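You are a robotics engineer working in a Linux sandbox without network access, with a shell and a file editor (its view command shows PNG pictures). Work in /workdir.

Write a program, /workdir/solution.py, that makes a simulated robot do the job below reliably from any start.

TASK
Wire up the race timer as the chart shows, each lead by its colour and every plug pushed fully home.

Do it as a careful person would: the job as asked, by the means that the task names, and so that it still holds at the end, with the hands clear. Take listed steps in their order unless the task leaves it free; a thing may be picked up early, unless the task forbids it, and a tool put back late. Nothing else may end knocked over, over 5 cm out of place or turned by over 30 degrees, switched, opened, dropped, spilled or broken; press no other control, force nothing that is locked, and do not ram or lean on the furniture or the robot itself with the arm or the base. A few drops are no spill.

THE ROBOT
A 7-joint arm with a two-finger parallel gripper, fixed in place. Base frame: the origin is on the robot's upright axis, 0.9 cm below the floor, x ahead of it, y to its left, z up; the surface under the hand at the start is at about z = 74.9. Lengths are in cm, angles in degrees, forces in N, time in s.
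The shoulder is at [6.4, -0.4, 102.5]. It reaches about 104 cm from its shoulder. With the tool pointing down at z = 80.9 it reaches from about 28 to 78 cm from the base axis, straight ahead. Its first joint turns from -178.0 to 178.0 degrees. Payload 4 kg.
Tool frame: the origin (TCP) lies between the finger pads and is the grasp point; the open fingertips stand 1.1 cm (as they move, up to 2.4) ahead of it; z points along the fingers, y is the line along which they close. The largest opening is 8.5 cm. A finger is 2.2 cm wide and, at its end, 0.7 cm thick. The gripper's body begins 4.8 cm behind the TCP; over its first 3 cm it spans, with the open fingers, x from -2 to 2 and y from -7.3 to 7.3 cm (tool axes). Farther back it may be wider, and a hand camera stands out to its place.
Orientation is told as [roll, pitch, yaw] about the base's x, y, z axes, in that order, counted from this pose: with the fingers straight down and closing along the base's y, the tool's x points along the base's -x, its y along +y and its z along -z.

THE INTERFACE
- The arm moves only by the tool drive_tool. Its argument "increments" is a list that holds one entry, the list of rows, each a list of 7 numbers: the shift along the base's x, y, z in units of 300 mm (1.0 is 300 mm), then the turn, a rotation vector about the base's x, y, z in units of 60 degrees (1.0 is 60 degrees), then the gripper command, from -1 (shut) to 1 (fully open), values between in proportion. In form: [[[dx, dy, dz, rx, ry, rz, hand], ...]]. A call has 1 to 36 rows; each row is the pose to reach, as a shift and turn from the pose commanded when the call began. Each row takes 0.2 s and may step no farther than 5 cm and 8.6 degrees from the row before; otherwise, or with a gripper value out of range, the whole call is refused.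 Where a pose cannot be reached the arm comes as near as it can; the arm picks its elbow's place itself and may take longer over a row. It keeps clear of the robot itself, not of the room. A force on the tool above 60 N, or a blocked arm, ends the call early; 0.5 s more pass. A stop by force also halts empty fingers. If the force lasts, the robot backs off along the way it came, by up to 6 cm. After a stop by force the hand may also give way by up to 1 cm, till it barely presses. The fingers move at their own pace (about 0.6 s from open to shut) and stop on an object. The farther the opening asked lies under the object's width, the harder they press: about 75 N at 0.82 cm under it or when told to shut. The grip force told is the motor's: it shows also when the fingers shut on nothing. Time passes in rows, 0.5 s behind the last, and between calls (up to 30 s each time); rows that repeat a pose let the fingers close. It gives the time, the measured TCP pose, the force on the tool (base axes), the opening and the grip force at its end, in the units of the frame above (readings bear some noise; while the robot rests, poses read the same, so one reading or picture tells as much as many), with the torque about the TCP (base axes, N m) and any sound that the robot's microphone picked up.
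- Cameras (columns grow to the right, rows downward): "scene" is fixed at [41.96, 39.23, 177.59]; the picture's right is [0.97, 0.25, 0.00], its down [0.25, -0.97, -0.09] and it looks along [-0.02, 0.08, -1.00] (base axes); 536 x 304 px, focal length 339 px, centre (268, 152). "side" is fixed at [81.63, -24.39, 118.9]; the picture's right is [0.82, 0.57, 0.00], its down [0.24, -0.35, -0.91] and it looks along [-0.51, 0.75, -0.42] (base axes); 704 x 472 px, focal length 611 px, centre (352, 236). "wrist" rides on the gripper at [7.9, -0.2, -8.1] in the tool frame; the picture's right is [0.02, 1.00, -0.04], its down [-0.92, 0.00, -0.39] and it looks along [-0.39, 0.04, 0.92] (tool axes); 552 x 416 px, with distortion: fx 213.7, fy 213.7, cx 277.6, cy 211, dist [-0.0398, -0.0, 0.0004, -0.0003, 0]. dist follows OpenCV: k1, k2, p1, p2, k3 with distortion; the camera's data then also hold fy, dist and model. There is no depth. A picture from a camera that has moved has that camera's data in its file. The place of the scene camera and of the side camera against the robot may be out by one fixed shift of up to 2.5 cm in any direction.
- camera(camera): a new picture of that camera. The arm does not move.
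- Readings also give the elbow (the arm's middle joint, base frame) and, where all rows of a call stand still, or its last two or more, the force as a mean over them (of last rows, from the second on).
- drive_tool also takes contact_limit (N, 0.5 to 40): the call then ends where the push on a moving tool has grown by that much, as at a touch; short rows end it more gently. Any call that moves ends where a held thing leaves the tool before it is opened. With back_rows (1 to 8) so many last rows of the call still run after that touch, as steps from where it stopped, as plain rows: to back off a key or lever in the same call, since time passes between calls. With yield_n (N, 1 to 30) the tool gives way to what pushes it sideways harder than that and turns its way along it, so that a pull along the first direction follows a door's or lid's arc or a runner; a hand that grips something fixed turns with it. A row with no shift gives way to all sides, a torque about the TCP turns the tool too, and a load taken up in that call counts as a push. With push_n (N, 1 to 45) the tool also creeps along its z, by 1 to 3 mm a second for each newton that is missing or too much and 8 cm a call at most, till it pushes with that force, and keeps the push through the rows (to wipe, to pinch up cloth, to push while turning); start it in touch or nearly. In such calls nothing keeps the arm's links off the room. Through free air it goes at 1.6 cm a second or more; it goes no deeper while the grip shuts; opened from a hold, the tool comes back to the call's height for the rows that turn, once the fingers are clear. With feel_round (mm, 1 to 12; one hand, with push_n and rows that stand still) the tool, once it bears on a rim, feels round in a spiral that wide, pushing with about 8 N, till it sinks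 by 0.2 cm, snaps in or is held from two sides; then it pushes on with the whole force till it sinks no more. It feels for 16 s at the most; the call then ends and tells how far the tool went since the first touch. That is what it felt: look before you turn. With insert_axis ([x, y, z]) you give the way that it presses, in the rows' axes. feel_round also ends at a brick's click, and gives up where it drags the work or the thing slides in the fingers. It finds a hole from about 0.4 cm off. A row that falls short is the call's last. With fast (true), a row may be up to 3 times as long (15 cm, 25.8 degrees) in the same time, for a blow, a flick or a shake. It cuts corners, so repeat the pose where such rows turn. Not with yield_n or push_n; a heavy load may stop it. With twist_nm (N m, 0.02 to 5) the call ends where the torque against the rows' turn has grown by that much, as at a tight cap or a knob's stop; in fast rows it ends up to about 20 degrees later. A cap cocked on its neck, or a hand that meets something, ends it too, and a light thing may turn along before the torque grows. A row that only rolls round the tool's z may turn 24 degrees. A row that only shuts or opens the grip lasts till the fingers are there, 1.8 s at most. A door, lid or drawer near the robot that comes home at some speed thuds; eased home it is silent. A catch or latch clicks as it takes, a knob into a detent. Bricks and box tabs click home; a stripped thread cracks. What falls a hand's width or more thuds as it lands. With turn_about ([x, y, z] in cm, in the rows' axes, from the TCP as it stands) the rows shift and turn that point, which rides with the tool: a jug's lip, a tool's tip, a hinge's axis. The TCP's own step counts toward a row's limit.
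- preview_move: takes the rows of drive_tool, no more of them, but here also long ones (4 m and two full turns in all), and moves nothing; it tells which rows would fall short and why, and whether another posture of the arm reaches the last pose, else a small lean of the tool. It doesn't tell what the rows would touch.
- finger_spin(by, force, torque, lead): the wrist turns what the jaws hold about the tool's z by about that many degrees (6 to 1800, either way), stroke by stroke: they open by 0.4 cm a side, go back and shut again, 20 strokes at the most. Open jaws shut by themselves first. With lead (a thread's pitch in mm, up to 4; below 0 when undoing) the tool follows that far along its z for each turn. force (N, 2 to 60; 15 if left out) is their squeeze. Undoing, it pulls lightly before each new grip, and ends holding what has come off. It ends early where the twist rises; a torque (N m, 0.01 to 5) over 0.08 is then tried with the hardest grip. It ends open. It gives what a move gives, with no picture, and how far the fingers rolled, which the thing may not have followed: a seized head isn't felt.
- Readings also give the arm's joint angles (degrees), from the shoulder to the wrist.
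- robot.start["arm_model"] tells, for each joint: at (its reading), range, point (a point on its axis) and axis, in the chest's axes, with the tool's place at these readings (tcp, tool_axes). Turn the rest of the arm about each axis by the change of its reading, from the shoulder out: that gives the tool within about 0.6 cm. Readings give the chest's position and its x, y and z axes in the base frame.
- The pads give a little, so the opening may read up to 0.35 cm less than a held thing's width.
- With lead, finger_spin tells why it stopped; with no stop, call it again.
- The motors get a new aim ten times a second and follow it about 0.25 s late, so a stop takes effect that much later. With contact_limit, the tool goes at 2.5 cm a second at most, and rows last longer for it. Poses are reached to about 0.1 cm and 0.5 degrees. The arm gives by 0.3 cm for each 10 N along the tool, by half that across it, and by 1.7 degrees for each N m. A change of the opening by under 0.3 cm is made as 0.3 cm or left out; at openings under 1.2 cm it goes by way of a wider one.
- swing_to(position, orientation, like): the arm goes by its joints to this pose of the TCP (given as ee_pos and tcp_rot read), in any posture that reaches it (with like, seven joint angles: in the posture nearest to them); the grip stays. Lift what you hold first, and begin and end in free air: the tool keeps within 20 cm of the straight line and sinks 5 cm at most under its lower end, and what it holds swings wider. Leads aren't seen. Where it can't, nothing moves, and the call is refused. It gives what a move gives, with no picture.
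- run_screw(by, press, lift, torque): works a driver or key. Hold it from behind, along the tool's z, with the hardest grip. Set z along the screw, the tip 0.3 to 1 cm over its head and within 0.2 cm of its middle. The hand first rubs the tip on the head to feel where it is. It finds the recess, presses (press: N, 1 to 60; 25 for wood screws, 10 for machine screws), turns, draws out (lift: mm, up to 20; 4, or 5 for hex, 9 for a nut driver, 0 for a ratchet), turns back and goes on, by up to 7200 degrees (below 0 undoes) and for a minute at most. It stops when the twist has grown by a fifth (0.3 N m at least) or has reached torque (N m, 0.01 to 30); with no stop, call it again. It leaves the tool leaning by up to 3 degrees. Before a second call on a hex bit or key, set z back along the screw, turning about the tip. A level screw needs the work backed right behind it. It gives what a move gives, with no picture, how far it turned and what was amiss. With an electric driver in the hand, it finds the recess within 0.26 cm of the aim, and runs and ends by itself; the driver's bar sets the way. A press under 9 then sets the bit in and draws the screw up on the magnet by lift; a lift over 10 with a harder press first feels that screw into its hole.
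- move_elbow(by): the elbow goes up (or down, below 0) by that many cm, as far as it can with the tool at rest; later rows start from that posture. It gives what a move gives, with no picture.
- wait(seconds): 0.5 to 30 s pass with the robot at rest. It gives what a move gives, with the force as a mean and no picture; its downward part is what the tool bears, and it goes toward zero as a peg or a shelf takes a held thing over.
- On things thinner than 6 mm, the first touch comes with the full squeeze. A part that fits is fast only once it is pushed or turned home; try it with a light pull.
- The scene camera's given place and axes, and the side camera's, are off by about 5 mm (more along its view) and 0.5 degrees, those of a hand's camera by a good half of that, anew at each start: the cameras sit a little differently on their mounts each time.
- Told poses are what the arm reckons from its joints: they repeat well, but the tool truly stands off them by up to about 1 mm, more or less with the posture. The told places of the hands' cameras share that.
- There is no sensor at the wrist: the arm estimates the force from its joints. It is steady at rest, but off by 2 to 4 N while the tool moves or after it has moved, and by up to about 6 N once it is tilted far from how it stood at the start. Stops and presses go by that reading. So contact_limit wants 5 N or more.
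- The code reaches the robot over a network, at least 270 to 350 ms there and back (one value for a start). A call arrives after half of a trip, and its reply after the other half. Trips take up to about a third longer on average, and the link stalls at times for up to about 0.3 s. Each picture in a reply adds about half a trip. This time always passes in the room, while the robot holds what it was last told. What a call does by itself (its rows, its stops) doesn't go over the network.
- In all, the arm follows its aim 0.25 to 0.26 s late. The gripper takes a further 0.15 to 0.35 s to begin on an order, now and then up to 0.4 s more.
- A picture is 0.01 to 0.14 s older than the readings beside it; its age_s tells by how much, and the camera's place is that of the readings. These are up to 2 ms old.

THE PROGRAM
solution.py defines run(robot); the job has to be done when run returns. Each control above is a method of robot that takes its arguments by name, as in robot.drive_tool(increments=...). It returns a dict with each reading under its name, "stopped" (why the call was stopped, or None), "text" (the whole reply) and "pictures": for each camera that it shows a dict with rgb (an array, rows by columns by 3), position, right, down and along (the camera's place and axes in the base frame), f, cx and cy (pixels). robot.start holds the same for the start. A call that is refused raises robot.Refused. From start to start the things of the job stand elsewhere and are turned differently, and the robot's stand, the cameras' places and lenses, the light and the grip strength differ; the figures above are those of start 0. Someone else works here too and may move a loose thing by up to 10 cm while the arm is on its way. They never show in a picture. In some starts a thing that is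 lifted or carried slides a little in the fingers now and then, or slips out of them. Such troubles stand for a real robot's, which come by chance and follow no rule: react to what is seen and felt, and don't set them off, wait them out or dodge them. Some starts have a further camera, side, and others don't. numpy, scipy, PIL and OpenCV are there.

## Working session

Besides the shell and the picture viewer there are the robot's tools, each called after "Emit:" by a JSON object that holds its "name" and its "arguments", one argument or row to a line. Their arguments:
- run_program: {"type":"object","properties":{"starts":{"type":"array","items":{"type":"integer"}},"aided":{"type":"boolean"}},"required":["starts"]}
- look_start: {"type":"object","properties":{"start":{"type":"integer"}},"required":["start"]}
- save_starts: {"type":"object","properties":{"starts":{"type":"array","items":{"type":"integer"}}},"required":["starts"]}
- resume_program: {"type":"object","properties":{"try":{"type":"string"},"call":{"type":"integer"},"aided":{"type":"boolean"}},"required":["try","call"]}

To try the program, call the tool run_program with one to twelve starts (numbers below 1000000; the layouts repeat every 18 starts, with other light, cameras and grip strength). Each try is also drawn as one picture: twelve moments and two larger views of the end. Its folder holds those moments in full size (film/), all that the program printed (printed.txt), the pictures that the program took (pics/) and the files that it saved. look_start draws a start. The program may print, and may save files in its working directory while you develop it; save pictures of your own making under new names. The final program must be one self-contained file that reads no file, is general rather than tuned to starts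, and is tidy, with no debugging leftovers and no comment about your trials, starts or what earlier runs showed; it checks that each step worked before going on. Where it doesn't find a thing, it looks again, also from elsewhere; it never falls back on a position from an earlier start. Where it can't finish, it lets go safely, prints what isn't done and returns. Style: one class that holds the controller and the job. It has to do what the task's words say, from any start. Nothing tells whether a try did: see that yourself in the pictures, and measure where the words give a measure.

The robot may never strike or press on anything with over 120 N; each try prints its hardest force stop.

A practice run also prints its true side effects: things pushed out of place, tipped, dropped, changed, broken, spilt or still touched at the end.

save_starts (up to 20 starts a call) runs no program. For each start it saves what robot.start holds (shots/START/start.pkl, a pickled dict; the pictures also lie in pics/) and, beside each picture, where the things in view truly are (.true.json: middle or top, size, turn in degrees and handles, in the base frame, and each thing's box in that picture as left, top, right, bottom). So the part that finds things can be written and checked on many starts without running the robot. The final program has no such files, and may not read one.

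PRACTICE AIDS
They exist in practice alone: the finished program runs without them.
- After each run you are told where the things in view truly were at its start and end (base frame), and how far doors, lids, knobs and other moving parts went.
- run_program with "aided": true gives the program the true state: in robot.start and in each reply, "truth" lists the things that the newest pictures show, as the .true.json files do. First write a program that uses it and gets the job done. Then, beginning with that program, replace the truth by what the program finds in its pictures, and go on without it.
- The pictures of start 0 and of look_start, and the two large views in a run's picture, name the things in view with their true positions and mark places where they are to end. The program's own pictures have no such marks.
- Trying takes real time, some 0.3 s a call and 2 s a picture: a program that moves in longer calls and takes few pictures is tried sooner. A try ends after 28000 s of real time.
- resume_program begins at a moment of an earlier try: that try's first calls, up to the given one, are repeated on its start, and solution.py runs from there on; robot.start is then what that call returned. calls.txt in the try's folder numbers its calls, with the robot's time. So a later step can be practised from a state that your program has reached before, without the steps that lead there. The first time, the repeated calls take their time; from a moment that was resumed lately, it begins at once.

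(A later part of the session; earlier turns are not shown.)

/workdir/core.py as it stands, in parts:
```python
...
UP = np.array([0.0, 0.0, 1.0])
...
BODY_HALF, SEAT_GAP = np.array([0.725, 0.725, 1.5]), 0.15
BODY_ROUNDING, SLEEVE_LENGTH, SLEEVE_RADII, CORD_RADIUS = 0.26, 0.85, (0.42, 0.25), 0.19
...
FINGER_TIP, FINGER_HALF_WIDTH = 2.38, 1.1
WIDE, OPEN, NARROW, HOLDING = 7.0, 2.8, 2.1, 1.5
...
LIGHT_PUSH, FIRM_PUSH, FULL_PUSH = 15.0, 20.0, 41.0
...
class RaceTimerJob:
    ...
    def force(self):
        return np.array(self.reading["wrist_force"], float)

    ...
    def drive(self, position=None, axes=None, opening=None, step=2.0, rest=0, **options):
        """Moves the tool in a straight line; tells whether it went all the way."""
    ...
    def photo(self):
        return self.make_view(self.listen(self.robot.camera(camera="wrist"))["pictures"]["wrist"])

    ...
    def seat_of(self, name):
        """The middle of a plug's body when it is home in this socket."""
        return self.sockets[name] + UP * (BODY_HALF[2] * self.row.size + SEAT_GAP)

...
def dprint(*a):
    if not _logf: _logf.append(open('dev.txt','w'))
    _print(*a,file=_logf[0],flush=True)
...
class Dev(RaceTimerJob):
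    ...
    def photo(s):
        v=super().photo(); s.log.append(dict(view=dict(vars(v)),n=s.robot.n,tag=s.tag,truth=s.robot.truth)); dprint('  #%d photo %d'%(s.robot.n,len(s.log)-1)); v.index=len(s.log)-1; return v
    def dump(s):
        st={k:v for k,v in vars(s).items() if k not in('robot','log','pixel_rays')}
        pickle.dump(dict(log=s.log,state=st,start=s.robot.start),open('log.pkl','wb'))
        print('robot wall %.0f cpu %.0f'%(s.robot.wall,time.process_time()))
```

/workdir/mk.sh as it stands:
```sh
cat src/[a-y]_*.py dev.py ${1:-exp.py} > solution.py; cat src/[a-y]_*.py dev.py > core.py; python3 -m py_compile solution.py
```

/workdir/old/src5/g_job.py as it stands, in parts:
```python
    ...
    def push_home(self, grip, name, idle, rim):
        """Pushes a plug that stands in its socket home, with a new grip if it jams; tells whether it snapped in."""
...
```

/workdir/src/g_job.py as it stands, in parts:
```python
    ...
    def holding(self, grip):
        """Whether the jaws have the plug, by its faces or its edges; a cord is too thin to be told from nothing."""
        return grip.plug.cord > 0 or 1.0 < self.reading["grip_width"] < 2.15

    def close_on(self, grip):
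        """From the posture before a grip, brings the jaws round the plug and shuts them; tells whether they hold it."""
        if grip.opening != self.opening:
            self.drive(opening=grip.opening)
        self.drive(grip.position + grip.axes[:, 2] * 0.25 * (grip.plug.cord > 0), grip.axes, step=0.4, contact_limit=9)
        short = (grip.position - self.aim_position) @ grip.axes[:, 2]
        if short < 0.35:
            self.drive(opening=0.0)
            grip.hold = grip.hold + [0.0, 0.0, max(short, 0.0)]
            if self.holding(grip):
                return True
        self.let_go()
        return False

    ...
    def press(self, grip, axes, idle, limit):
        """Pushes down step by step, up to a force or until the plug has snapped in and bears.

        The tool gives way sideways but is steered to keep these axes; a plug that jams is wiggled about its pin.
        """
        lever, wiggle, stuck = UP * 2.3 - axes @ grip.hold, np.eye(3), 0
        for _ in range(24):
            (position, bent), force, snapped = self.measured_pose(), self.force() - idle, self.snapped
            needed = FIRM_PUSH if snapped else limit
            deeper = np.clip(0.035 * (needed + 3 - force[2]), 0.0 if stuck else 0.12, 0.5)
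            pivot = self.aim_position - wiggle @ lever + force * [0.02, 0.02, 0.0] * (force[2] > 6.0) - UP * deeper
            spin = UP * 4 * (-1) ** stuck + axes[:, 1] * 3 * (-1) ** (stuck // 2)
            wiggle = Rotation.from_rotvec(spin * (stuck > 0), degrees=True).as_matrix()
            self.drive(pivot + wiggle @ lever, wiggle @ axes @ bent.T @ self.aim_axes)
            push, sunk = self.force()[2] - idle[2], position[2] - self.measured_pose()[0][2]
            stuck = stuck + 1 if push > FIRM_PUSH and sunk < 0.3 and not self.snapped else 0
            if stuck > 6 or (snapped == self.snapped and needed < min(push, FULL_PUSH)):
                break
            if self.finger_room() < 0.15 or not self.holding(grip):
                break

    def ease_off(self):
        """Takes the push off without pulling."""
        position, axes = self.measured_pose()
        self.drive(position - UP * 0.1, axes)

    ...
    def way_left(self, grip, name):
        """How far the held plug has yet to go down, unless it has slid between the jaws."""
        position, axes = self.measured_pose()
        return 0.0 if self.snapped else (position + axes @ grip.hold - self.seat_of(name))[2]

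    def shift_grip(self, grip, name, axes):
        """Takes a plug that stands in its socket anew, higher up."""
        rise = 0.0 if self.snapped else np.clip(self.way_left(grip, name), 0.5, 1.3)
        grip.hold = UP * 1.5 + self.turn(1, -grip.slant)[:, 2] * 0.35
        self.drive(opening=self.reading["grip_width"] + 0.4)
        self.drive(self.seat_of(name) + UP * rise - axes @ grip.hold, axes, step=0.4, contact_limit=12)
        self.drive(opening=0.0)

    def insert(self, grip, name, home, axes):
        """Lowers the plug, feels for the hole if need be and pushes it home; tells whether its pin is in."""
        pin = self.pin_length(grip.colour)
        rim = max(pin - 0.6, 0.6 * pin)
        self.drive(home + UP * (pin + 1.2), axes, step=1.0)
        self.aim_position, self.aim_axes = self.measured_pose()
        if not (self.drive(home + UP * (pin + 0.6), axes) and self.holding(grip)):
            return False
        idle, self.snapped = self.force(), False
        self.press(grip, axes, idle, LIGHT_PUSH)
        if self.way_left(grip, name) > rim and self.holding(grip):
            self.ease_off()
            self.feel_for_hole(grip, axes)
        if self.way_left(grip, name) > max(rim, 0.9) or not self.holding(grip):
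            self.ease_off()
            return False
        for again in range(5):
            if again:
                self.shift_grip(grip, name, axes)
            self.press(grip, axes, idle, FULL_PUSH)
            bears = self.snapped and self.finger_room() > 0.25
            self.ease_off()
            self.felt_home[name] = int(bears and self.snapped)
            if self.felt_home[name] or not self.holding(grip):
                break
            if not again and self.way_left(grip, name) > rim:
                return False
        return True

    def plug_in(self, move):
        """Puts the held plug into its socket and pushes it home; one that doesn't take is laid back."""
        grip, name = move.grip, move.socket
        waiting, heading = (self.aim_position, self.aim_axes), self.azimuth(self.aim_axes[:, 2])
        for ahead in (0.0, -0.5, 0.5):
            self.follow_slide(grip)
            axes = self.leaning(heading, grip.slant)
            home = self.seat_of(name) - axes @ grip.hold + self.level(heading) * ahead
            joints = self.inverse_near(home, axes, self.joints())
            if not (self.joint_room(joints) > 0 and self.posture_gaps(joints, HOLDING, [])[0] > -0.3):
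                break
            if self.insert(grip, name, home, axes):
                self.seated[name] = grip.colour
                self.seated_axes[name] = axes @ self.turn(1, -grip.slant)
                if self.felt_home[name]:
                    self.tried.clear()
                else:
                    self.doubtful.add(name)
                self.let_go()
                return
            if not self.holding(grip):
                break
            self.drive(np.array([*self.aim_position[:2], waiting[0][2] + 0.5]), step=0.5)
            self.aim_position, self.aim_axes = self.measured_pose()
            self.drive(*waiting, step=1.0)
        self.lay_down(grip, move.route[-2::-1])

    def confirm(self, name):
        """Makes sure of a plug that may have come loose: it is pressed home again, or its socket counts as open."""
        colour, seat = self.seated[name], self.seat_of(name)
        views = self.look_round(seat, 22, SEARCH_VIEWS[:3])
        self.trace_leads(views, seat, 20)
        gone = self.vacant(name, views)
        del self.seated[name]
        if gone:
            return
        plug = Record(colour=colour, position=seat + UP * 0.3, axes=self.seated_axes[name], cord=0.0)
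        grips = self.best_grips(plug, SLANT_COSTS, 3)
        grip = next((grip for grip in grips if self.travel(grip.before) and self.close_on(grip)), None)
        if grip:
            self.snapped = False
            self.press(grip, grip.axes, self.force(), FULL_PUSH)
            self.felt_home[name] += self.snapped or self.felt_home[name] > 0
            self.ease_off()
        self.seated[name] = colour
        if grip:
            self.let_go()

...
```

```bash
cd /workdir && grep -o "gripper_force: [0-9.]*" runs/033_start2023/dev.txt | awk '{printf "%s ",$2}'; echo; cat > solution.py <<'EOF'
def run(robot):
    out=[]
    for g in (-1,-1,0,-1):
        r=robot.drive_tool(increments=[[[0,0,0,0,0,0,g]]*3]); out.append((r['grip_width'],r['gripper_force']))
    print(out)
EOF
python3 - <<'EOF'
# force just before the snap, per socket, over all logged runs
import glob,re,numpy as np,collections
R=collections.defaultdict(list)
for d in sorted(glob.glob('/workdir/runs/0[123]*/dev.txt')):
    L=open(d).read().split('\n'); f=[]; snap=None; idle=0
    for l in L:
        if l.startswith('HELD'): f=[]; snap=None
        m=re.search(r'drive t \S+ \[.*?\] F \[(\S+), (\S+), (\S+)\]',l)
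        if m and snap is None:
            if 'snap' in l and len(f)>2: snap=max(f[1:])-f[1]
            f.append(float(m[3]))
        m=re.match(r'AFTER (\w+)',l)
        if m and snap is not None: R[m[1]].append(snap)
for k,v in R.items(): print(k,len(v),np.percentile(v,[10,25,50,75,90,97]).round(0))
EOF
```

```text
0.0 21.7 22.1 21.8 21.8 20.8 21.4 21.6 21.7 22.4 21.7 21.8 21.5 21.9 22.2 0.0 0.1 22.1 21.9 21.5 21.6 21.5 22.1 22.0 22.0 21.8 0.1 0.0 21.5 21.6 22.3 21.7 21.6 21.1 21.5 21.6 0.0 0.0 21.7 21.8 21.3 21.8 21.6 21.6 21.6 0.1 0.0 21.7 22.0 21.9 21.6 21.4 21.5 21.7 21.7 22.0 0.0 0.0 0.2 21.7 22.4 22.3 21.3 22.0 21.7 22.2 22.4 22.1 21.6 21.6 21.6 21.6 21.5 21.6 22.3 22.4 0.0 0.1 21.9 21.3 21.4 21.8 21.6 21.6 21.5 0.0 0.0 21.6 21.5 22.6 21.7 21.5 21.7 21.5 0.1 0.0 22.0 21.7 21.6 21.7 22.0 22.0 22.0 0.7 0.1 21.9 21.8 21.8 22.2 21.8 21.4 0.0 0.1 0.1 
SUPPLY 68 [ 7. 12. 16. 23. 28. 31.]
A 68 [10. 15. 18. 23. 26. 31.]
DISPLAY 69 [10. 16. 22. 25. 29. 36.]
D 69 [ 7. 12. 16. 25. 35. 45.]
GOAL 68 [ 9. 13. 20. 27. 33. 42.]
C 68 [ 7. 13. 20. 27. 36. 44.]
B 68 [11. 15. 20. 28. 34. 46.]
START 68 [ 8. 15. 22. 29. 35. 44.]
```

Emit:
{"name": "run_program", "arguments": {
  "starts": [2023,0,88,1013,59,2010,2011,2012,2013,2014,2015,2016],
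  "aided": true
}}

```text
start 2023: the program ran to its end; ended at 8 s after 4 calls; force stops 0; side effects: none; picture: runs/034_start2023/film.png
truly, at the start (base frame, cm): yellow timer lead middle [56.4, 52.6, 73.7]; yellow plug middle [49.7, 51.2, 74.1], turned -21.0 degrees; yellow plug middle [57.7, 43.9, 74.1], turned -26.0 degrees; green timer lead middle [60.2, 54.6, 73.6]; green plug middle [44.1, 59.6, 74.1], turned -67.0 degrees; green plug middle [60.5, 39.2, 74.1], turned -46.0 degrees; red timer lead middle [78.6, 18.5, 73.6]; red plug middle [83.8, 3.4, 74.1], turned -65.0 degrees; red plug middle [63.9, 20.8, 74.1], turned -10.0 degrees; blue timer lead middle [76.4, 15.1, 73.7]; blue plug middle [70.1, 9.8, 74.1], turned -74.0 degrees; blue plug middle [70.4, 17.0, 74.1], turned -70.0 degrees
truly, at the end (base frame, cm): yellow timer lead middle [56.4, 52.6, 73.7]; yellow plug middle [49.7, 51.2, 74.1], turned -21.0 degrees; yellow plug middle [57.7, 43.9, 74.1], turned -26.0 degrees; green timer lead middle [60.2, 54.6, 73.6]; green plug middle [44.1, 59.6, 74.1], turned -67.0 degrees; green plug middle [60.5, 39.2, 74.1], turned -46.0 degrees; red timer lead middle [78.6, 18.5, 73.6]; red plug middle [83.8, 3.4, 74.1], turned -65.0 degrees; red plug middle [63.9, 20.8, 74.1], turned -10.0 degrees; blue timer lead middle [76.4, 15.1, 73.7]; blue plug middle [70.1, 9.8, 74.1], turned -74.0 degrees; blue plug middle [70.4, 17.0, 74.1], turned -70.0 degrees
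[(0.0, 17.0), (0.0, 18.5), (4.24, 0.1), (0.0, 12.5)]

start 0: the program ran to its end; ended at 8 s after 4 calls; force stops 0; side effects: none; picture: runs/034_start0/film.png
truly, at the start (base frame, cm): yellow timer lead middle [41.4, 62.5, 75.4]; yellow plug middle [33.5, 61.2, 75.7], turned -32.0 degrees; yellow plug middle [42.6, 54.3, 75.7], turned -38.0 degrees; green timer lead middle [33.8, 68.5, 75.2]; green plug middle [17.8, 66.8, 75.7], turned -24.0 degrees; green plug middle [38.0, 55.9, 75.7], turned -70.0 degrees; red timer lead middle [63.4, 40.7, 75.4]; red plug middle [68.0, 24.0, 75.7], turned -41.0 degrees; red plug middle [46.3, 45.2, 75.7], turned -46.0 degrees; blue timer lead middle [58.9, 39.5, 75.3]; blue plug middle [62.5, 35.3, 75.7], turned -13.0 degrees; blue plug middle [55.4, 30.9, 75.7], turned -1.0 degrees
truly, at the end (base frame, cm): yellow timer lead middle [41.4, 62.5, 75.4]; yellow plug middle [33.5, 61.2, 75.7], turned -32.0 degrees; yellow plug middle [42.6, 54.3, 75.7], turned -38.0 degrees; green timer lead middle [33.8, 68.5, 75.2]; green plug middle [17.8, 66.8, 75.7], turned -24.0 degrees; green plug middle [38.0, 55.9, 75.7], turned -70.0 degrees; red timer lead middle [63.4, 40.7, 75.4]; red plug middle [68.0, 24.0, 75.7], turned -41.0 degrees; red plug middle [46.3, 45.2, 75.7], turned -46.0 degrees; blue timer lead middle [58.9, 39.5, 75.3]; blue plug middle [62.5, 35.3, 75.7], turned -13.0 degrees; blue plug middle [55.4, 30.9, 75.7], turned -1.0 degrees
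[(0.0, 59.6), (0.0, 60.3), (4.26, 0.0), (0.0, 59.7)]

start 88: the program ran to its end; ended at 8 s after 4 calls; force stops 0; side effects: none; picture: runs/034_start88/film.png
truly, at the start (base frame, cm): yellow timer lead middle [29.3, 71.7, 73.9]; yellow plug middle [21.5, 66.4, 74.3], turned -27.0 degrees; yellow plug middle [35.9, 66.3, 74.3], turned 7.0 degrees; green timer lead middle [33.2, 71.0, 74.3]; green plug middle [17.4, 68.6, 74.3], turned -23.0 degrees; green plug middle [41.9, 57.7, 74.7], turned -10.0 degrees; red timer lead middle [66.1, 30.2, 74.1]; red plug middle [67.0, 12.6, 74.3], turned -52.0 degrees; red plug middle [50.1, 38.3, 74.3], turned -81.0 degrees; blue timer lead middle [64.4, 31.0, 74.2]; blue plug middle [59.9, 22.9, 74.3], turned -43.0 degrees; blue plug middle [58.3, 32.0, 74.3], turned -56.0 degrees
truly, at the end (base frame, cm): yellow timer lead middle [29.3, 71.7, 73.9]; yellow plug middle [21.5, 66.4, 74.3], turned -27.0 degrees; yellow plug middle [35.9, 66.3, 74.3], turned 7.0 degrees; green timer lead middle [33.2, 71.0, 74.3]; green plug middle [17.4, 68.6, 74.3], turned -23.0 degrees; green plug middle [41.9, 57.7, 74.7], turned -10.0 degrees; red timer lead middle [66.1, 30.2, 74.1]; red plug middle [67.0, 12.6, 74.3], turned -52.0 degrees; red plug middle [50.1, 38.3, 74.3], turned -81.0 degrees; blue timer lead middle [64.4, 31.0, 74.2]; blue plug middle [59.9, 22.9, 74.3], turned -43.0 degrees; blue plug middle [58.3, 32.0, 74.3], turned -56.0 degrees
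[(0.0, 43.8), (0.0, 44.0), (4.25, 0.1), (0.0, 44.3)]

start 1013: the program ran to its end; ended at 7 s after 4 calls; force stops 0; side effects: none; picture: runs/034_start1013/film.png
truly, at the start (base frame, cm): yellow timer lead middle [40.6, 43.9, 74.4]; yellow plug middle [36.1, 48.6, 74.8], turned -114.0 degrees; yellow plug middle [33.8, 45.3, 74.8], turned -134.0 degrees; green timer lead middle [49.6, 54.4, 74.3]; green plug middle [35.0, 59.2, 74.8], turned -41.0 degrees; green plug middle [52.2, 36.7, 74.8], turned -8.0 degrees; red timer lead middle [65.4, 16.8, 74.4]; red plug middle [61.3, 0.5, 74.8], turned -72.0 degrees; red plug middle [52.8, 23.6, 74.8], turned -61.0 degrees; blue timer lead middle [61.6, 19.3, 74.4]; blue plug middle [62.5, 13.8, 74.8], turned -56.0 degrees; blue plug middle [52.3, 16.7, 74.8], turned -42.0 degrees
truly, at the end (base frame, cm): yellow timer lead middle [40.6, 43.9, 74.4]; yellow plug middle [36.1, 48.6, 74.8], turned -114.0 degrees; yellow plug middle [33.8, 45.3, 74.8], turned -134.0 degrees; green timer lead middle [49.6, 54.4, 74.3]; green plug middle [35.0, 59.2, 74.8], turned -41.0 degrees; green plug middle [52.2, 36.7, 74.8], turned -8.0 degrees; red timer lead middle [65.4, 16.8, 74.4]; red plug middle [61.3, 0.5, 74.8], turned -72.0 degrees; red plug middle [52.8, 23.6, 74.8], turned -61.0 degrees; blue timer lead middle [61.6, 19.3, 74.4]; blue plug middle [62.5, 13.8, 74.8], turned -56.0 degrees; blue plug middle [52.3, 16.7, 74.8], turned -42.0 degrees
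[(0.0, 47.5), (0.0, 47.6), (4.24, 0.0), (0.0, 47.1)]

start 59: the program ran to its end; ended at 8 s after 4 calls; force stops 0; side effects: none; picture: runs/034_start59/film.png
truly, at the start (base frame, cm): yellow timer lead middle [40.7, 43.7, 74.4]; yellow plug middle [36.1, 48.7, 74.8], turned -115.0 degrees; yellow plug middle [34.0, 44.8, 74.8], turned -134.0 degrees; green timer lead middle [49.2, 53.6, 74.3]; green plug middle [33.9, 59.1, 74.8], turned -50.0 degrees; green plug middle [51.7, 35.6, 74.8], turned -6.0 degrees; red timer lead middle [65.2, 16.8, 74.4]; red plug middle [61.3, 0.5, 74.8], turned -72.0 degrees; red plug middle [51.9, 24.2, 74.8], turned -64.0 degrees; blue timer lead middle [61.6, 19.5, 74.4]; blue plug middle [63.3, 13.1, 74.8], turned -44.0 degrees; blue plug middle [53.0, 16.5, 74.8], turned -32.0 degrees; wiring chart middle [66.3, 52.5, 87.7], turned -52.0 degrees
truly, at the end (base frame, cm): yellow timer lead middle [40.7, 43.7, 74.4]; yellow plug middle [36.1, 48.7, 74.8], turned -115.0 degrees; yellow plug middle [34.0, 44.8, 74.8], turned -134.0 degrees; green timer lead middle [49.2, 53.6, 74.3]; green plug middle [33.9, 59.1, 74.8], turned -50.0 degrees; green plug middle [51.7, 35.6, 74.8], turned -6.0 degrees; red timer lead middle [65.2, 16.8, 74.4]; red plug middle [61.3, 0.5, 74.8], turned -72.0 degrees; red plug middle [51.9, 24.2, 74.8], turned -64.0 degrees; blue timer lead middle [61.6, 19.5, 74.4]; blue plug middle [63.3, 13.1, 74.8], turned -44.0 degrees; blue plug middle [53.0, 16.5, 74.8], turned -32.0 degrees; wiring chart middle [66.3, 52.5, 87.7], turned -52.0 degrees
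[(0.0, 56.0), (0.0, 56.1), (4.25, 0.1), (0.0, 55.6)]

start 2010: the program ran to its end; ended at 8 s after 4 calls; force stops 0; side effects: none; picture: runs/034_start2010/film.png
truly, at the start (base frame, cm): yellow timer lead middle [33.4, 52.9, 75.3]; yellow plug middle [27.5, 59.8, 75.7], turned -103.0 degrees; yellow plug middle [28.5, 45.2, 75.7], turned -71.0 degrees; green timer lead middle [30.1, 62.2, 75.2]; green plug middle [15.1, 63.2, 75.7], turned -18.0 degrees; green plug middle [41.3, 44.6, 75.7], turned 6.0 degrees; red timer lead middle [61.7, 22.5, 75.2]; red plug middle [62.5, 9.1, 75.7], turned -90.0 degrees; red plug middle [45.6, 25.7, 75.7], turned -42.0 degrees; blue timer lead middle [53.2, 20.5, 75.3]; blue plug middle [54.0, 12.5, 75.7], turned -35.0 degrees; blue plug middle [45.6, 17.8, 75.7], turned -31.0 degrees
truly, at the end (base frame, cm): yellow timer lead middle [33.4, 52.9, 75.3]; yellow plug middle [27.5, 59.8, 75.7], turned -103.0 degrees; yellow plug middle [28.5, 45.2, 75.7], turned -71.0 degrees; green timer lead middle [30.1, 62.2, 75.2]; green plug middle [15.1, 63.2, 75.7], turned -18.0 degrees; green plug middle [41.3, 44.6, 75.7], turned 6.0 degrees; red timer lead middle [61.7, 22.5, 75.2]; red plug middle [62.5, 9.1, 75.7], turned -90.0 degrees; red plug middle [45.6, 25.7, 75.7], turned -42.0 degrees; blue timer lead middle [53.2, 20.5, 75.3]; blue plug middle [54.0, 12.5, 75.7], turned -35.0 degrees; blue plug middle [45.6, 17.8, 75.7], turned -31.0 degrees
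[(0.0, 45.1), (0.0, 45.1), (4.25, 0.1), (0.0, 39.4)]

start 2011: the program ran to its end; ended at 7 s after 4 calls; force stops 0; side effects: none; picture: runs/034_start2011/film.png
truly, at the start (base frame, cm): yellow timer lead middle [59.8, 29.1, 74.5]; yellow plug middle [52.9, 31.2, 74.9], turned -53.0 degrees; yellow plug middle [56.3, 22.6, 74.9], turned -82.0 degrees; green timer lead middle [72.9, 16.0, 74.5]; green plug middle [73.9, 27.6, 74.9], turned -85.0 degrees; green plug middle [59.0, 4.2, 74.9], turned -65.0 degrees; red timer lead middle [56.3, -25.6, 74.4]; red plug middle [44.8, -32.9, 74.9], turned -135.0 degrees; red plug middle [50.3, -9.1, 74.9], turned -109.0 degrees; blue timer lead middle [54.4, -22.0, 74.5]; blue plug middle [50.7, -28.9, 74.9], turned -77.0 degrees; blue plug middle [46.4, -16.2, 74.9], turned -105.0 degrees; wiring chart middle [79.0, -7.5, 88.0], turned -94.0 degrees
truly, at the end (base frame, cm): yellow timer lead middle [59.8, 29.1, 74.5]; yellow plug middle [52.9, 31.2, 74.9], turned -53.0 degrees; yellow plug middle [56.3, 22.6, 74.9], turned -82.0 degrees; green timer lead middle [72.9, 16.0, 74.5]; green plug middle [73.9, 27.6, 74.9], turned -85.0 degrees; green plug middle [59.0, 4.2, 74.9], turned -65.0 degrees; red timer lead middle [56.3, -25.6, 74.4]; red plug middle [44.8, -32.9, 74.9], turned -135.0 degrees; red plug middle [50.3, -9.1, 74.9], turned -109.0 degrees; blue timer lead middle [54.4, -22.0, 74.5]; blue plug middle [50.7, -28.9, 74.9], turned -77.0 degrees; blue plug middle [46.4, -16.2, 74.9], turned -105.0 degrees; wiring chart middle [79.0, -7.5, 88.0], turned -94.0 degrees
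[(0.0, 50.9), (0.0, 51.2), (4.25, 0.1), (0.0, 38.8)]

start 2012: the program ran to its end; ended at 8 s after 4 calls; force stops 0; side effects: none; picture: runs/034_start2012/film.png
truly, at the start (base frame, cm): yellow timer lead middle [54.3, 25.4, 74.5]; yellow plug middle [45.8, 29.0, 75.0], turned -79.0 degrees; yellow plug middle [52.2, 17.1, 75.0], turned -56.0 degrees; green timer lead middle [66.6, 22.0, 74.8]; green plug middle [59.1, 36.3, 75.0], turned -68.0 degrees; green plug middle [57.5, 10.0, 75.0], turned -94.0 degrees; red timer lead middle [58.1, -3.4, 74.5]; red plug middle [49.4, -18.1, 75.0], turned -87.0 degrees; red plug middle [47.7, 10.9, 75.0], turned -87.0 degrees; blue timer lead middle [59.2, -9.0, 74.8]; blue plug middle [53.6, -13.4, 75.0], turned -102.0 degrees; blue plug middle [52.3, -3.9, 75.0], turned -91.0 degrees; wiring chart middle [78.6, 19.5, 88.2], turned -83.0 degrees
truly, at the end (base frame, cm): yellow timer lead middle [54.3, 25.4, 74.5]; yellow plug middle [45.8, 29.0, 75.0], turned -79.0 degrees; yellow plug middle [52.2, 17.1, 75.0], turned -56.0 degrees; green timer lead middle [66.6, 22.0, 74.8]; green plug middle [59.1, 36.3, 75.0], turned -68.0 degrees; green plug middle [57.5, 10.0, 75.0], turned -94.0 degrees; red timer lead middle [58.1, -3.4, 74.5]; red plug middle [49.4, -18.1, 75.0], turned -87.0 degrees; red plug middle [47.7, 10.9, 75.0], turned -87.0 degrees; blue timer lead middle [59.2, -9.0, 74.8]; blue plug middle [53.6, -13.4, 75.0], turned -102.0 degrees; blue plug middle [52.3, -3.9, 75.0], turned -91.0 degrees; wiring chart middle [78.6, 19.5, 88.2], turned -83.0 degrees
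[(0.0, 36.3), (0.0, 36.2), (4.25, 0.0), (0.0, 53.2)]

start 2013: the program ran to its end; ended at 7 s after 4 calls; force stops 0; side effects: none; picture: runs/034_start2013/film.png
truly, at the start (base frame, cm): yellow timer lead middle [50.9, 43.4, 74.8]; yellow plug middle [42.1, 40.2, 75.1], turned -51.0 degrees; yellow plug middle [50.9, 38.3, 75.1], turned -61.0 degrees; green timer lead middle [52.9, 50.6, 74.6]; green plug middle [40.7, 54.5, 75.1], turned -27.0 degrees; green plug middle [59.5, 31.7, 75.1], turned -4.0 degrees; red timer lead middle [56.0, 13.4, 74.6]; red plug middle [66.0, -5.5, 75.1], turned 11.0 degrees; red plug middle [45.5, 17.8, 75.1], turned 6.0 degrees; blue timer lead middle [59.5, -6.6, 74.7]; blue plug middle [53.1, -10.5, 75.1], turned -109.0 degrees; blue plug middle [54.2, -0.6, 75.1], turned -93.0 degrees; wiring chart middle [80.1, 19.8, 87.4], turned -86.0 degrees
truly, at the end (base frame, cm): yellow timer lead middle [50.9, 43.4, 74.8]; yellow plug middle [42.1, 40.2, 75.1], turned -51.0 degrees; yellow plug middle [50.9, 38.3, 75.1], turned -61.0 degrees; green timer lead middle [52.9, 50.6, 74.6]; green plug middle [40.7, 54.5, 75.1], turned -27.0 degrees; green plug middle [59.5, 31.7, 75.1], turned -4.0 degrees; red timer lead middle [56.0, 13.4, 74.6]; red plug middle [66.0, -5.5, 75.1], turned 11.0 degrees; red plug middle [45.5, 17.8, 75.1], turned 6.0 degrees; blue timer lead middle [59.5, -6.6, 74.7]; blue plug middle [53.1, -10.5, 75.1], turned -109.0 degrees; blue plug middle [54.2, -0.6, 75.1], turned -93.0 degrees; wiring chart middle [80.1, 19.8, 87.4], turned -86.0 degrees
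[(0.0, 29.9), (0.0, 30.7), (4.28, 0.1), (0.0, 30.5)]

start 2014: the program ran to its end; ended at 8 s after 4 calls; force stops 0; side effects: none; picture: runs/034_start2014/film.png
truly, at the start (base frame, cm): yellow timer lead middle [29.4, 71.7, 73.9]; yellow plug middle [21.4, 66.4, 74.3], turned -29.0 degrees; yellow plug middle [36.0, 66.3, 74.3], turned 6.0 degrees; green timer lead middle [33.2, 71.1, 74.3]; green plug middle [17.4, 68.5, 74.3], turned -23.0 degrees; green plug middle [41.8, 57.7, 74.6], turned -11.0 degrees; red timer lead middle [66.1, 30.2, 74.1]; red plug middle [66.9, 12.5, 74.3], turned -52.0 degrees; red plug middle [50.2, 38.3, 74.3], turned -81.0 degrees; blue timer lead middle [64.4, 31.1, 74.2]; blue plug middle [59.9, 22.9, 74.3], turned -43.0 degrees; blue plug middle [58.3, 32.0, 74.3], turned -56.0 degrees
truly, at the end (base frame, cm): yellow timer lead middle [29.4, 71.7, 73.9]; yellow plug middle [21.4, 66.4, 74.3], turned -29.0 degrees; yellow plug middle [36.0, 66.3, 74.3], turned 6.0 degrees; green timer lead middle [33.2, 71.1, 74.3]; green plug middle [17.4, 68.5, 74.3], turned -23.0 degrees; green plug middle [41.8, 57.7, 74.6], turned -11.0 degrees; red timer lead middle [66.1, 30.2, 74.1]; red plug middle [66.9, 12.5, 74.3], turned -52.0 degrees; red plug middle [50.2, 38.3, 74.3], turned -81.0 degrees; blue timer lead middle [64.4, 31.1, 74.2]; blue plug middle [59.9, 22.9, 74.3], turned -43.0 degrees; blue plug middle [58.3, 32.0, 74.3], turned -56.0 degrees
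[(0.0, 70.8), (0.0, 70.6), (4.23, 0.1), (0.0, 69.6)]

start 2015: the program ran to its end; ended at 8 s after 4 calls; force stops 0; side effects: none; picture: runs/034_start2015/film.png
truly, at the start (base frame, cm): yellow timer lead middle [15.1, 63.7, 74.1]; yellow plug middle [7.1, 62.7, 74.5], turned -36.0 degrees; yellow plug middle [15.0, 56.4, 74.5], turned -57.0 degrees; green timer lead middle [22.8, 78.4, 74.1]; green plug middle [5.5, 81.2, 74.5], turned -46.0 degrees; green plug middle [25.3, 63.6, 74.5], turned -38.0 degrees; red timer lead middle [48.1, 50.6, 74.0]; red plug middle [59.2, 36.1, 74.5], turned 8.0 degrees; red plug middle [29.8, 53.4, 74.5], turned -42.0 degrees; blue timer lead middle [48.8, 41.2, 74.1]; blue plug middle [47.1, 36.3, 74.5], turned -73.0 degrees; blue plug middle [40.4, 38.6, 74.5], turned -48.0 degrees
truly, at the end (base frame, cm): yellow timer lead middle [15.1, 63.7, 74.1]; yellow plug middle [7.1, 62.7, 74.5], turned -36.0 degrees; yellow plug middle [15.0, 56.4, 74.5], turned -57.0 degrees; green timer lead middle [22.8, 78.4, 74.1]; green plug middle [5.5, 81.2, 74.5], turned -46.0 degrees; green plug middle [25.3, 63.6, 74.5], turned -38.0 degrees; red timer lead middle [48.1, 50.6, 74.0]; red plug middle [59.2, 36.1, 74.5], turned 8.0 degrees; red plug middle [29.8, 53.4, 74.5], turned -42.0 degrees; blue timer lead middle [48.8, 41.2, 74.1]; blue plug middle [47.1, 36.3, 74.5], turned -73.0 degrees; blue plug middle [40.4, 38.6, 74.5], turned -48.0 degrees
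[(0.0, 67.1), (0.0, 67.0), (4.25, 0.1), (0.0, 65.3)]

start 2016: the program ran to its end; ended at 7 s after 4 calls; force stops 0; side effects: none; picture: runs/034_start2016/film.png
truly, at the start (base frame, cm): yellow timer lead middle [41.4, 62.5, 75.4]; yellow plug middle [33.5, 61.2, 75.7], turned -32.0 degrees; yellow plug middle [42.6, 54.3, 75.7], turned -38.0 degrees; green timer lead middle [33.8, 68.5, 75.2]; green plug middle [17.8, 66.9, 75.7], turned -23.0 degrees; green plug middle [38.0, 55.4, 75.7], turned -65.0 degrees; red timer lead middle [63.2, 40.7, 75.4]; red plug middle [68.1, 24.0, 75.7], turned -40.0 degrees; red plug middle [45.8, 45.3, 75.7], turned -48.0 degrees; blue timer lead middle [58.7, 39.4, 75.3]; blue plug middle [63.2, 35.3, 75.7], turned -6.0 degrees; blue plug middle [55.0, 30.9, 75.7], turned -1.0 degrees
truly, at the end (base frame, cm): yellow timer lead middle [41.4, 62.5, 75.4]; yellow plug middle [33.5, 61.2, 75.7], turned -32.0 degrees; yellow plug middle [42.6, 54.3, 75.7], turned -38.0 degrees; green timer lead middle [33.8, 68.5, 75.2]; green plug middle [17.8, 66.9, 75.7], turned -23.0 degrees; green plug middle [38.0, 55.4, 75.7], turned -65.0 degrees; red timer lead middle [63.2, 40.7, 75.4]; red plug middle [68.1, 24.0, 75.7], turned -40.0 degrees; red plug middle [45.8, 45.3, 75.7], turned -48.0 degrees; blue timer lead middle [58.7, 39.4, 75.3]; blue plug middle [63.2, 35.3, 75.7], turned -6.0 degrees; blue plug middle [55.0, 30.9, 75.7], turned -1.0 degrees
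[(0.0, 74.8), (0.0, 75.0), (4.28, 0.0), (0.0, 75.7)]
```

```bash
cd /workdir && cp old/final2.py solution.py && cat > t42.py <<'EOF'
import glob,re,numpy as np,collections,sys
for d in sorted(glob.glob(sys.argv[1]+'/dev.txt')):
    L=open(d).read().split('\n'); f=[]; out=[]
    for l in L:
        if l.startswith('HELD'): f=[]
        m=re.search(r'drive t \S+ \[\S+, \S+, (\S+)\] F \[(\S+), (\S+), (\S+)\]',l)
        if m: f.append((float(m[1]),float(m[4]),'snap' in l))
        m=re.match(r'AFTER (\w+)',l)
        if m and any(x[2] for x in f):
            k=[x[2] for x in f].index(True); z=f[k][0]
            out.append((m[1][:2],' '.join('%.1f:%d'%(x[0]-z,x[1]-f[1][1]) for x in f[max(k-2,0):k+1])))
    print(d.split('/')[-2][9:],' | '.join('%s %s'%o for o in sorted(out,key=lambda o:['SU','A','DI','D','GO','C','ST','B'].index(o[0]))))
EOF
python3 t42.py 'runs/030_*'
```

```text
1013 SU 0.4:14 0.4:16 0.0:14 | A 0.5:18 0.5:27 0.0:28 | DI 0.4:24 0.3:34 0.0:31 | D 0.6:15 0.5:25 0.0:26 | GO 0.9:22 0.7:29 0.0:17 | C 1.0:25 0.0:16 0.0:23 | ST 0.9:31 0.3:22 0.0:28 | B 1.0:26 0.3:24 0.0:25
4 SU 0.6:16 0.5:21 0.0:24 | A 0.5:19 0.2:22 0.0:28 | DI 0.6:17 0.5:23 0.0:27 | D 0.4:15 0.4:16 0.0:17 | GO 1.0:21 0.6:23 0.0:22 | C 1.0:16 0.9:21 0.0:16 | ST 0.6:25 0.6:29 0.0:34 | B 0.8:21 0.4:27 0.0:25
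59 SU 0.4:12 0.4:15 0.0:18 | A 0.5:17 0.4:24 0.0:28 | DI 0.6:17 0.5:25 0.0:29 | D 0.3:13 0.2:13 0.0:12 | GO 0.6:9 0.4:9 0.0:8 | C 1.0:15 0.5:14 0.0:15 | ST 0.8:19 0.3:20 0.0:24 | B 0.9:15 0.5:16 0.0:16
6 SU 0.5:18 0.5:23 0.0:27 | A 0.4:14 0.3:21 0.0:23 | DI 0.3:21 0.2:28 0.0:30 | D 0.5:16 0.4:21 0.0:25 | GO 0.6:29 0.2:28 0.0:32 | C 0.9:22 0.6:28 0.0:21 | ST 0.7:25 0.7:34 0.0:31 | B 0.9:20 0.3:23 0.0:23
71 SU 0.4:20 0.2:27 0.0:27 | A 0.4:20 0.1:26 0.0:30 | DI 0.6:16 0.3:23 0.0:29 | D 0.5:17 0.4:22 0.0:27 | GO 0.5:26 0.5:36 0.0:36 | C 0.5:29 0.4:35 0.0:41 | ST 0.8:30 0.8:30 0.0:31 | B 1.0:24 0.7:30 0.0:20
86 SU 0.5:20 0.4:27 0.0:31 | A 0.5:15 0.4:23 0.0:25 | DI 0.4:16 0.3:22 0.0:31 | D 0.4:17 0.2:25 0.0:34 | GO 0.9:38 0.9:42 0.0:29 | C 0.4:25 0.4:38 0.0:38 | ST 0.7:24 0.4:30 0.0:30 | B 0.5:28 0.5:38 0.0:37
88 SU 0.4:9 0.2:8 0.0:11 | A 0.5:11 0.4:15 0.0:17 | DI 0.4:9 0.2:9 0.0:10 | D 0.5:7 0.2:9 0.0:12 | GO 0.5:9 0.3:9 0.0:12 | C 0.5:9 0.2:8 0.0:11 | ST 0.4:11 0.2:10 0.0:11 | B 0.9:16 0.7:22 0.0:18
90 SU 0.4:25 0.1:29 0.0:32 | A 0.4:27 0.1:30 0.0:34 | DI 0.5:23 0.1:27 0.0:32 | D 0.3:23 0.1:29 0.0:34 | GO 0.6:29 0.6:36 0.0:35 | C 0.7:26 0.6:36 0.0:34 | ST 0.5:25 0.6:32 0.0:34 | B 0.5:29 0.6:37 0.0:37
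91 SU 0.5:15 0.2:17 0.0:23 | A 0.4:23 0.1:30 0.0:34 | DI 0.4:22 0.2:31 0.0:29 | D 0.4:21 0.1:28 0.0:35 | GO 1.1:17 1.1:26 0.0:20 | C 0.9:22 0.6:30 0.0:23 | ST 0.7:17 0.2:16 0.0:22 | B 0.9:15 0.5:17 0.0:17
92 SU 0.4:11 0.3:15 0.0:16 | A 0.4:6 0.3:11 0.0:16 | DI 0.5:13 0.4:16 0.0:17 | D 0.4:13 0.2:12 0.0:12 | GO 0.8:19 0.3:19 0.0:24 | C 0.9:21 0.5:25 0.0:23 | ST 1.7:26 1.8:32 0.0:15 | B 0.8:21 0.5:30 0.0:20
93 SU 0.7:1 0.5:5 0.0:4 | A 0.7:1 0.3:4 0.0:8 | DI 0.8:15 0.8:24 0.0:22 | D 0.6:1 0.4:5 0.0:6 | GO 0.6:6 0.3:6 0.0:5 | C 1.0:4 0.5:4 0.0:5 | ST 0.6:5 0.2:5 0.0:10 | B 1.0:5 0.5:5 0.0:6
94 SU 0.6:17 0.4:21 0.0:24 | A 0.6:15 0.5:20 0.0:22 | DI 0.6:16 0.4:22 0.0:26 | D 0.5:22 0.4:30 0.0:31 | GO 0.9:23 0.5:27 0.0:23 | C 0.9:21 0.5:27 0.0:25 | ST 0.7:24 0.4:23 0.0:26 | B 1.0:21 0.6:25 0.0:21
```

```bash
cd /workdir && cat > solution.py <<'EOF'
def run(robot):
    out=[]
    for g in (-1,0,-1,0,-1,0,-1,0,-1):
        r=robot.drive_tool(increments=[[[0,0,0,0,0,0,g]]*3])
        if g: out.append(r['gripper_force'])
    print(out)
EOF
```

```text
(no output)
```

Emit:
{"name": "run_program", "arguments": {
  "starts": [90,86,71,93,92,6],
  "aided": true
}}

```text
start 90: the program ran to its end; ended at 18 s after 9 calls; force stops 0; side effects: none; picture: runs/035_start90/film.png
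truly, at the start (base frame, cm): yellow timer lead middle [41.5, 62.4, 75.4]; yellow plug middle [33.6, 61.2, 75.7], turned -32.0 degrees; yellow plug middle [42.5, 54.1, 75.7], turned -38.0 degrees; green timer lead middle [33.9, 68.5, 75.2]; green plug middle [17.8, 66.8, 75.7], turned -25.0 degrees; green plug middle [38.1, 56.1, 75.7], turned -72.0 degrees; red timer lead middle [63.4, 40.9, 75.4]; red plug middle [68.0, 24.2, 75.7], turned -41.0 degrees; red plug middle [46.6, 45.2, 75.7], turned -43.0 degrees; blue timer lead middle [59.0, 39.5, 75.3]; blue plug middle [62.6, 35.3, 75.7], turned -14.0 degrees; blue plug middle [55.4, 31.0, 75.7], turned -1.0 degrees
truly, at the end (base frame, cm): yellow timer lead middle [41.5, 62.4, 75.4]; yellow plug middle [33.6, 61.2, 75.7], turned -32.0 degrees; yellow plug middle [42.5, 54.1, 75.7], turned -38.0 degrees; green timer lead middle [33.9, 68.5, 75.2]; green plug middle [17.8, 66.8, 75.7], turned -25.0 degrees; green plug middle [38.1, 56.1, 75.7], turned -72.0 degrees; red timer lead middle [63.4, 40.9, 75.4]; red plug middle [68.0, 24.2, 75.7], turned -41.0 degrees; red plug middle [46.6, 45.2, 75.7], turned -43.0 degrees; blue timer lead middle [59.0, 39.5, 75.3]; blue plug middle [62.6, 35.3, 75.7], turned -14.0 degrees; blue plug middle [55.4, 31.0, 75.7], turned -1.0 degrees
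[64.2, 69.0, 68.8, 68.5, 67.9]

start 86: the program ran to its end; ended at 18 s after 9 calls; force stops 0; side effects: none; picture: runs/035_start86/film.png
truly, at the start (base frame, cm): yellow timer lead middle [54.2, 25.4, 74.5]; yellow plug middle [45.8, 29.1, 75.0], turned -81.0 degrees; yellow plug middle [52.1, 17.1, 75.0], turned -55.0 degrees; green timer lead middle [66.8, 22.0, 74.9]; green plug middle [59.8, 36.1, 75.0], turned -65.0 degrees; green plug middle [57.5, 10.0, 75.0], turned -94.0 degrees; red timer lead middle [58.1, -3.4, 74.5]; red plug middle [49.4, -18.1, 75.0], turned -87.0 degrees; red plug middle [47.7, 10.9, 75.0], turned -87.0 degrees; blue timer lead middle [59.3, -9.0, 74.8]; blue plug middle [54.4, -11.1, 75.0], turned -126.0 degrees; blue plug middle [52.2, -4.0, 75.0], turned -94.0 degrees; wiring chart middle [78.6, 19.5, 88.2], turned -83.0 degrees
truly, at the end (base frame, cm): yellow timer lead middle [54.2, 25.4, 74.5]; yellow plug middle [45.8, 29.1, 75.0], turned -81.0 degrees; yellow plug middle [52.1, 17.1, 75.0], turned -55.0 degrees; green timer lead middle [66.8, 22.0, 74.9]; green plug middle [59.8, 36.1, 75.0], turned -65.0 degrees; green plug middle [57.5, 10.0, 75.0], turned -94.0 degrees; red timer lead middle [58.1, -3.4, 74.5]; red plug middle [49.4, -18.1, 75.0], turned -87.0 degrees; red plug middle [47.7, 10.9, 75.0], turned -87.0 degrees; blue timer lead middle [59.3, -9.0, 74.8]; blue plug middle [54.4, -11.1, 75.0], turned -126.0 degrees; blue plug middle [52.2, -4.0, 75.0], turned -94.0 degrees; wiring chart middle [78.6, 19.5, 88.2], turned -83.0 degrees
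[40.0, 40.1, 40.0, 40.4, 40.4]

start 71: the program ran to its end; ended at 19 s after 9 calls; force stops 0; side effects: none; picture: runs/035_start71/film.png
truly, at the start (base frame, cm): yellow timer lead middle [15.2, 63.6, 74.1]; yellow plug middle [7.1, 62.7, 74.5], turned -37.0 degrees; yellow plug middle [15.0, 56.5, 74.5], turned -59.0 degrees; green timer lead middle [22.9, 78.4, 74.1]; green plug middle [5.4, 81.2, 74.5], turned -47.0 degrees; green plug middle [25.5, 63.8, 74.5], turned -38.0 degrees; red timer lead middle [48.0, 50.8, 74.0]; red plug middle [59.1, 37.0, 74.5], turned 6.0 degrees; red plug middle [29.8, 53.3, 74.5], turned -42.0 degrees; blue timer lead middle [48.8, 41.0, 74.1]; blue plug middle [47.0, 36.6, 74.5], turned -75.0 degrees; blue plug middle [40.8, 37.7, 74.5], turned -43.0 degrees
truly, at the end (base frame, cm): yellow timer lead middle [15.2, 63.6, 74.1]; yellow plug middle [7.1, 62.7, 74.5], turned -37.0 degrees; yellow plug middle [15.0, 56.5, 74.5], turned -59.0 degrees; green timer lead middle [22.9, 78.4, 74.1]; green plug middle [5.4, 81.2, 74.5], turned -47.0 degrees; green plug middle [25.5, 63.8, 74.5], turned -38.0 degrees; red timer lead middle [48.0, 50.8, 74.0]; red plug middle [59.1, 37.0, 74.5], turned 6.0 degrees; red plug middle [29.8, 53.3, 74.5], turned -42.0 degrees; blue timer lead middle [48.8, 41.0, 74.1]; blue plug middle [47.0, 36.6, 74.5], turned -75.0 degrees; blue plug middle [40.8, 37.7, 74.5], turned -43.0 degrees
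[52.9, 52.8, 51.0, 52.4, 47.4]

start 93: the program ran to its end; ended at 18 s after 9 calls; force stops 0; side effects: none; picture: runs/035_start93/film.png
truly, at the start (base frame, cm): yellow timer lead middle [33.3, 62.2, 75.1]; yellow plug middle [23.9, 64.0, 75.5], turned -83.0 degrees; yellow plug middle [32.6, 54.7, 75.5], turned -55.0 degrees; green timer lead middle [33.0, 67.0, 75.0]; green plug middle [17.0, 68.9, 75.5], turned -28.0 degrees; green plug middle [35.9, 51.4, 75.5], turned -57.0 degrees; red timer lead middle [64.1, 36.1, 75.0]; red plug middle [72.1, 19.2, 75.5], turned -29.0 degrees; red plug middle [46.8, 38.9, 75.5], turned -38.0 degrees; blue timer lead middle [60.9, 31.7, 75.1]; blue plug middle [60.9, 23.4, 75.5], turned -46.0 degrees; blue plug middle [52.4, 31.6, 75.5], turned -44.0 degrees
truly, at the end (base frame, cm): yellow timer lead middle [33.3, 62.2, 75.1]; yellow plug middle [23.9, 64.0, 75.5], turned -83.0 degrees; yellow plug middle [32.6, 54.7, 75.5], turned -55.0 degrees; green timer lead middle [33.0, 67.0, 75.0]; green plug middle [17.0, 68.9, 75.5], turned -28.0 degrees; green plug middle [35.9, 51.4, 75.5], turned -57.0 degrees; red timer lead middle [64.1, 36.1, 75.0]; red plug middle [72.1, 19.2, 75.5], turned -29.0 degrees; red plug middle [46.8, 38.9, 75.5], turned -38.0 degrees; blue timer lead middle [60.9, 31.7, 75.1]; blue plug middle [60.9, 23.4, 75.5], turned -46.0 degrees; blue plug middle [52.4, 31.6, 75.5], turned -44.0 degrees
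[32.2, 37.3, 37.2, 35.8, 36.5]

start 92: the program ran to its end; ended at 18 s after 9 calls; force stops 0; side effects: none; picture: runs/035_start92/film.png
truly, at the start (base frame, cm): yellow timer lead middle [39.9, 65.6, 74.6]; yellow plug middle [33.5, 65.5, 75.0], turned -23.0 degrees; yellow plug middle [37.9, 59.8, 75.0], turned -90.0 degrees; green timer lead middle [43.0, 61.5, 74.6]; green plug middle [32.3, 78.4, 75.0], turned -114.0 degrees; green plug middle [37.1, 49.2, 75.0], turned -110.0 degrees; red timer lead middle [68.4, 27.9, 74.6]; red plug middle [69.1, 10.9, 75.0], turned -68.0 degrees; red plug middle [53.2, 34.8, 75.0], turned -50.0 degrees; blue timer lead middle [58.8, 27.2, 74.6]; blue plug middle [56.5, 20.9, 75.0], turned -85.0 degrees; blue plug middle [50.7, 28.7, 75.0], turned -53.0 degrees; wiring chart middle [68.9, 48.0, 88.0], turned -53.0 degrees
truly, at the end (base frame, cm): yellow timer lead middle [39.9, 65.6, 74.6]; yellow plug middle [33.5, 65.5, 75.0], turned -23.0 degrees; yellow plug middle [37.9, 59.8, 75.0], turned -90.0 degrees; green timer lead middle [43.0, 61.5, 74.6]; green plug middle [32.3, 78.4, 75.0], turned -114.0 degrees; green plug middle [37.1, 49.2, 75.0], turned -110.0 degrees; red timer lead middle [68.4, 27.9, 74.6]; red plug middle [69.1, 10.9, 75.0], turned -68.0 degrees; red plug middle [53.2, 34.8, 75.0], turned -50.0 degrees; blue timer lead middle [58.8, 27.2, 74.6]; blue plug middle [56.5, 20.9, 75.0], turned -85.0 degrees; blue plug middle [50.7, 28.7, 75.0], turned -53.0 degrees; wiring chart middle [68.9, 48.0, 88.0], turned -53.0 degrees
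[52.3, 53.1, 52.0, 51.7, 52.5]

start 6: the program ran to its end; ended at 18 s after 9 calls; force stops 0; side effects: none; picture: runs/035_start6/film.png
truly, at the start (base frame, cm): yellow timer lead middle [30.4, 70.2, 75.1]; yellow plug middle [22.3, 68.1, 75.5], turned -52.0 degrees; yellow plug middle [30.5, 62.6, 75.5], turned -36.0 degrees; green timer lead middle [30.5, 73.3, 75.0]; green plug middle [17.8, 68.3, 75.5], turned 11.0 degrees; green plug middle [41.4, 62.1, 75.5], turned -44.0 degrees; red timer lead middle [65.9, 47.6, 75.0]; red plug middle [76.3, 29.8, 75.5], turned -4.0 degrees; red plug middle [49.8, 48.9, 75.5], turned -27.0 degrees; blue timer lead middle [65.7, 40.4, 75.1]; blue plug middle [62.4, 34.2, 75.5], turned -71.0 degrees; blue plug middle [56.9, 42.1, 75.5], turned -83.0 degrees
truly, at the end (base frame, cm): yellow timer lead middle [30.4, 70.2, 75.1]; yellow plug middle [22.3, 68.1, 75.5], turned -52.0 degrees; yellow plug middle [30.5, 62.6, 75.5], turned -36.0 degrees; green timer lead middle [30.5, 73.3, 75.0]; green plug middle [17.8, 68.3, 75.5], turned 11.0 degrees; green plug middle [41.4, 62.1, 75.5], turned -44.0 degrees; red timer lead middle [65.9, 47.6, 75.0]; red plug middle [76.3, 29.8, 75.5], turned -4.0 degrees; red plug middle [49.8, 48.9, 75.5], turned -27.0 degrees; blue timer lead middle [65.7, 40.4, 75.1]; blue plug middle [62.4, 34.2, 75.5], turned -71.0 degrees; blue plug middle [56.9, 42.1, 75.5], turned -83.0 degrees
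[29.1, 30.1, 26.9, 29.8, 31.0]
```

```bash
cd /workdir && cp -r src old/src6 && python3 - <<'EOF'
p='src/g_job.py'; s=open(p).read()
def rep(a,b):
    global s
    assert s.count(a)==1,a
    s=s.replace(a,b)
rep('''            grip.hold = grip.hold + [0.0, 0.0, max(short, 0.0)]
''','''            grip.hold = grip.hold + [0.0, 0.0, max(short, 0.0)]
            grip.firm_push = np.clip(0.55 * self.reading["gripper_force"], 10.0, FIRM_PUSH)
''')
rep("needed = FIRM_PUSH if snapped else limit","needed = grip.firm_push if snapped else limit")
rep("if push > FIRM_PUSH and sunk","if push > grip.firm_push and sunk")
a=s.index('    def shift_grip('); b=s.index('    def insert(')
s=s[:a]+'''    def push_home(self, grip, name, axes, idle):
        """Pushes a plug home, by its shoulder if it slides between the jaws; tells whether it snapped in."""
        rise = max(self.way_left(grip, name), 0.0)
        self.press(grip, axes, idle, FULL_PUSH)
        slid = self.finger_room() < 0.2 or self.way_left(grip, name) < -0.1
        self.ease_off()
        if slid:
            corner = np.array([-FINGER_HALF_WIDTH, 0.0, FINGER_TIP - 0.3])
            collar = Record(plug=Record(cord=SLEEVE_LENGTH), hold=corner - axes.T @ UP * BODY_HALF[2],
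                            firm_push=FIRM_PUSH)
            self.drive(opening=NARROW)
            self.drive(self.seat_of(name) + UP * (rise + 0.7) - axes @ collar.hold, axes, step=0.4, contact_limit=12)
            self.drive(opening=3 * CORD_RADIUS)
            self.press(collar, axes, idle, FULL_PUSH)
            self.ease_off()
        return self.snapped

'''+s[b:]
rep("self.press(grip, axes, idle, LIGHT_PUSH)","self.press(grip, axes, idle, min(LIGHT_PUSH, grip.firm_push))")
a=s.index('        for again in range(5):'); b=s.index('    def plug_in(')
s=s[:a]+'''        self.felt_home[name] = int(self.push_home(grip, name, axes, idle))
        return self.way_left(grip, name) < rim or not self.holding(grip)

'''+s[b:]
rep('''            self.press(grip, grip.axes, self.force(), FULL_PUSH)
            self.felt_home[name] += self.snapped or self.felt_home[name] > 0
            self.ease_off()
''','''            self.felt_home[name] += self.push_home(grip, name, grip.axes, self.force()) or self.felt_home[name] > 0
''')
open(p,'w').write(s)

s=open('exp.py').read()
s=s[:s.index('def run(robot):')]+'''class Sh(Exp):
    skip=False
    def press(s,grip,axes,idle,limit):
        if limit==FULL_PUSH and not grip.plug.cord: s.skip=True; return
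        if limit<FULL_PUSH: limit=min(limit,11)
        else: grip.firm_push=36.
        r=super().press(grip,axes,idle,limit)
        if grip.plug.cord: dprint('COLLAR grip force',s.reading['gripper_force']); s.tag='collar'; s.photo()
        return r
    def finger_room(s):
        if s.skip: s.skip=False; return 0.
        return super().finger_room()
    def check_sockets(s): pass
def run(robot):
    j=Sh(robot)
    try: j.run()
    finally: j.dump()
'''
open('x10.py','w').write(s)
EOF
./mk.sh x10.py
```

```text
(no output)
```

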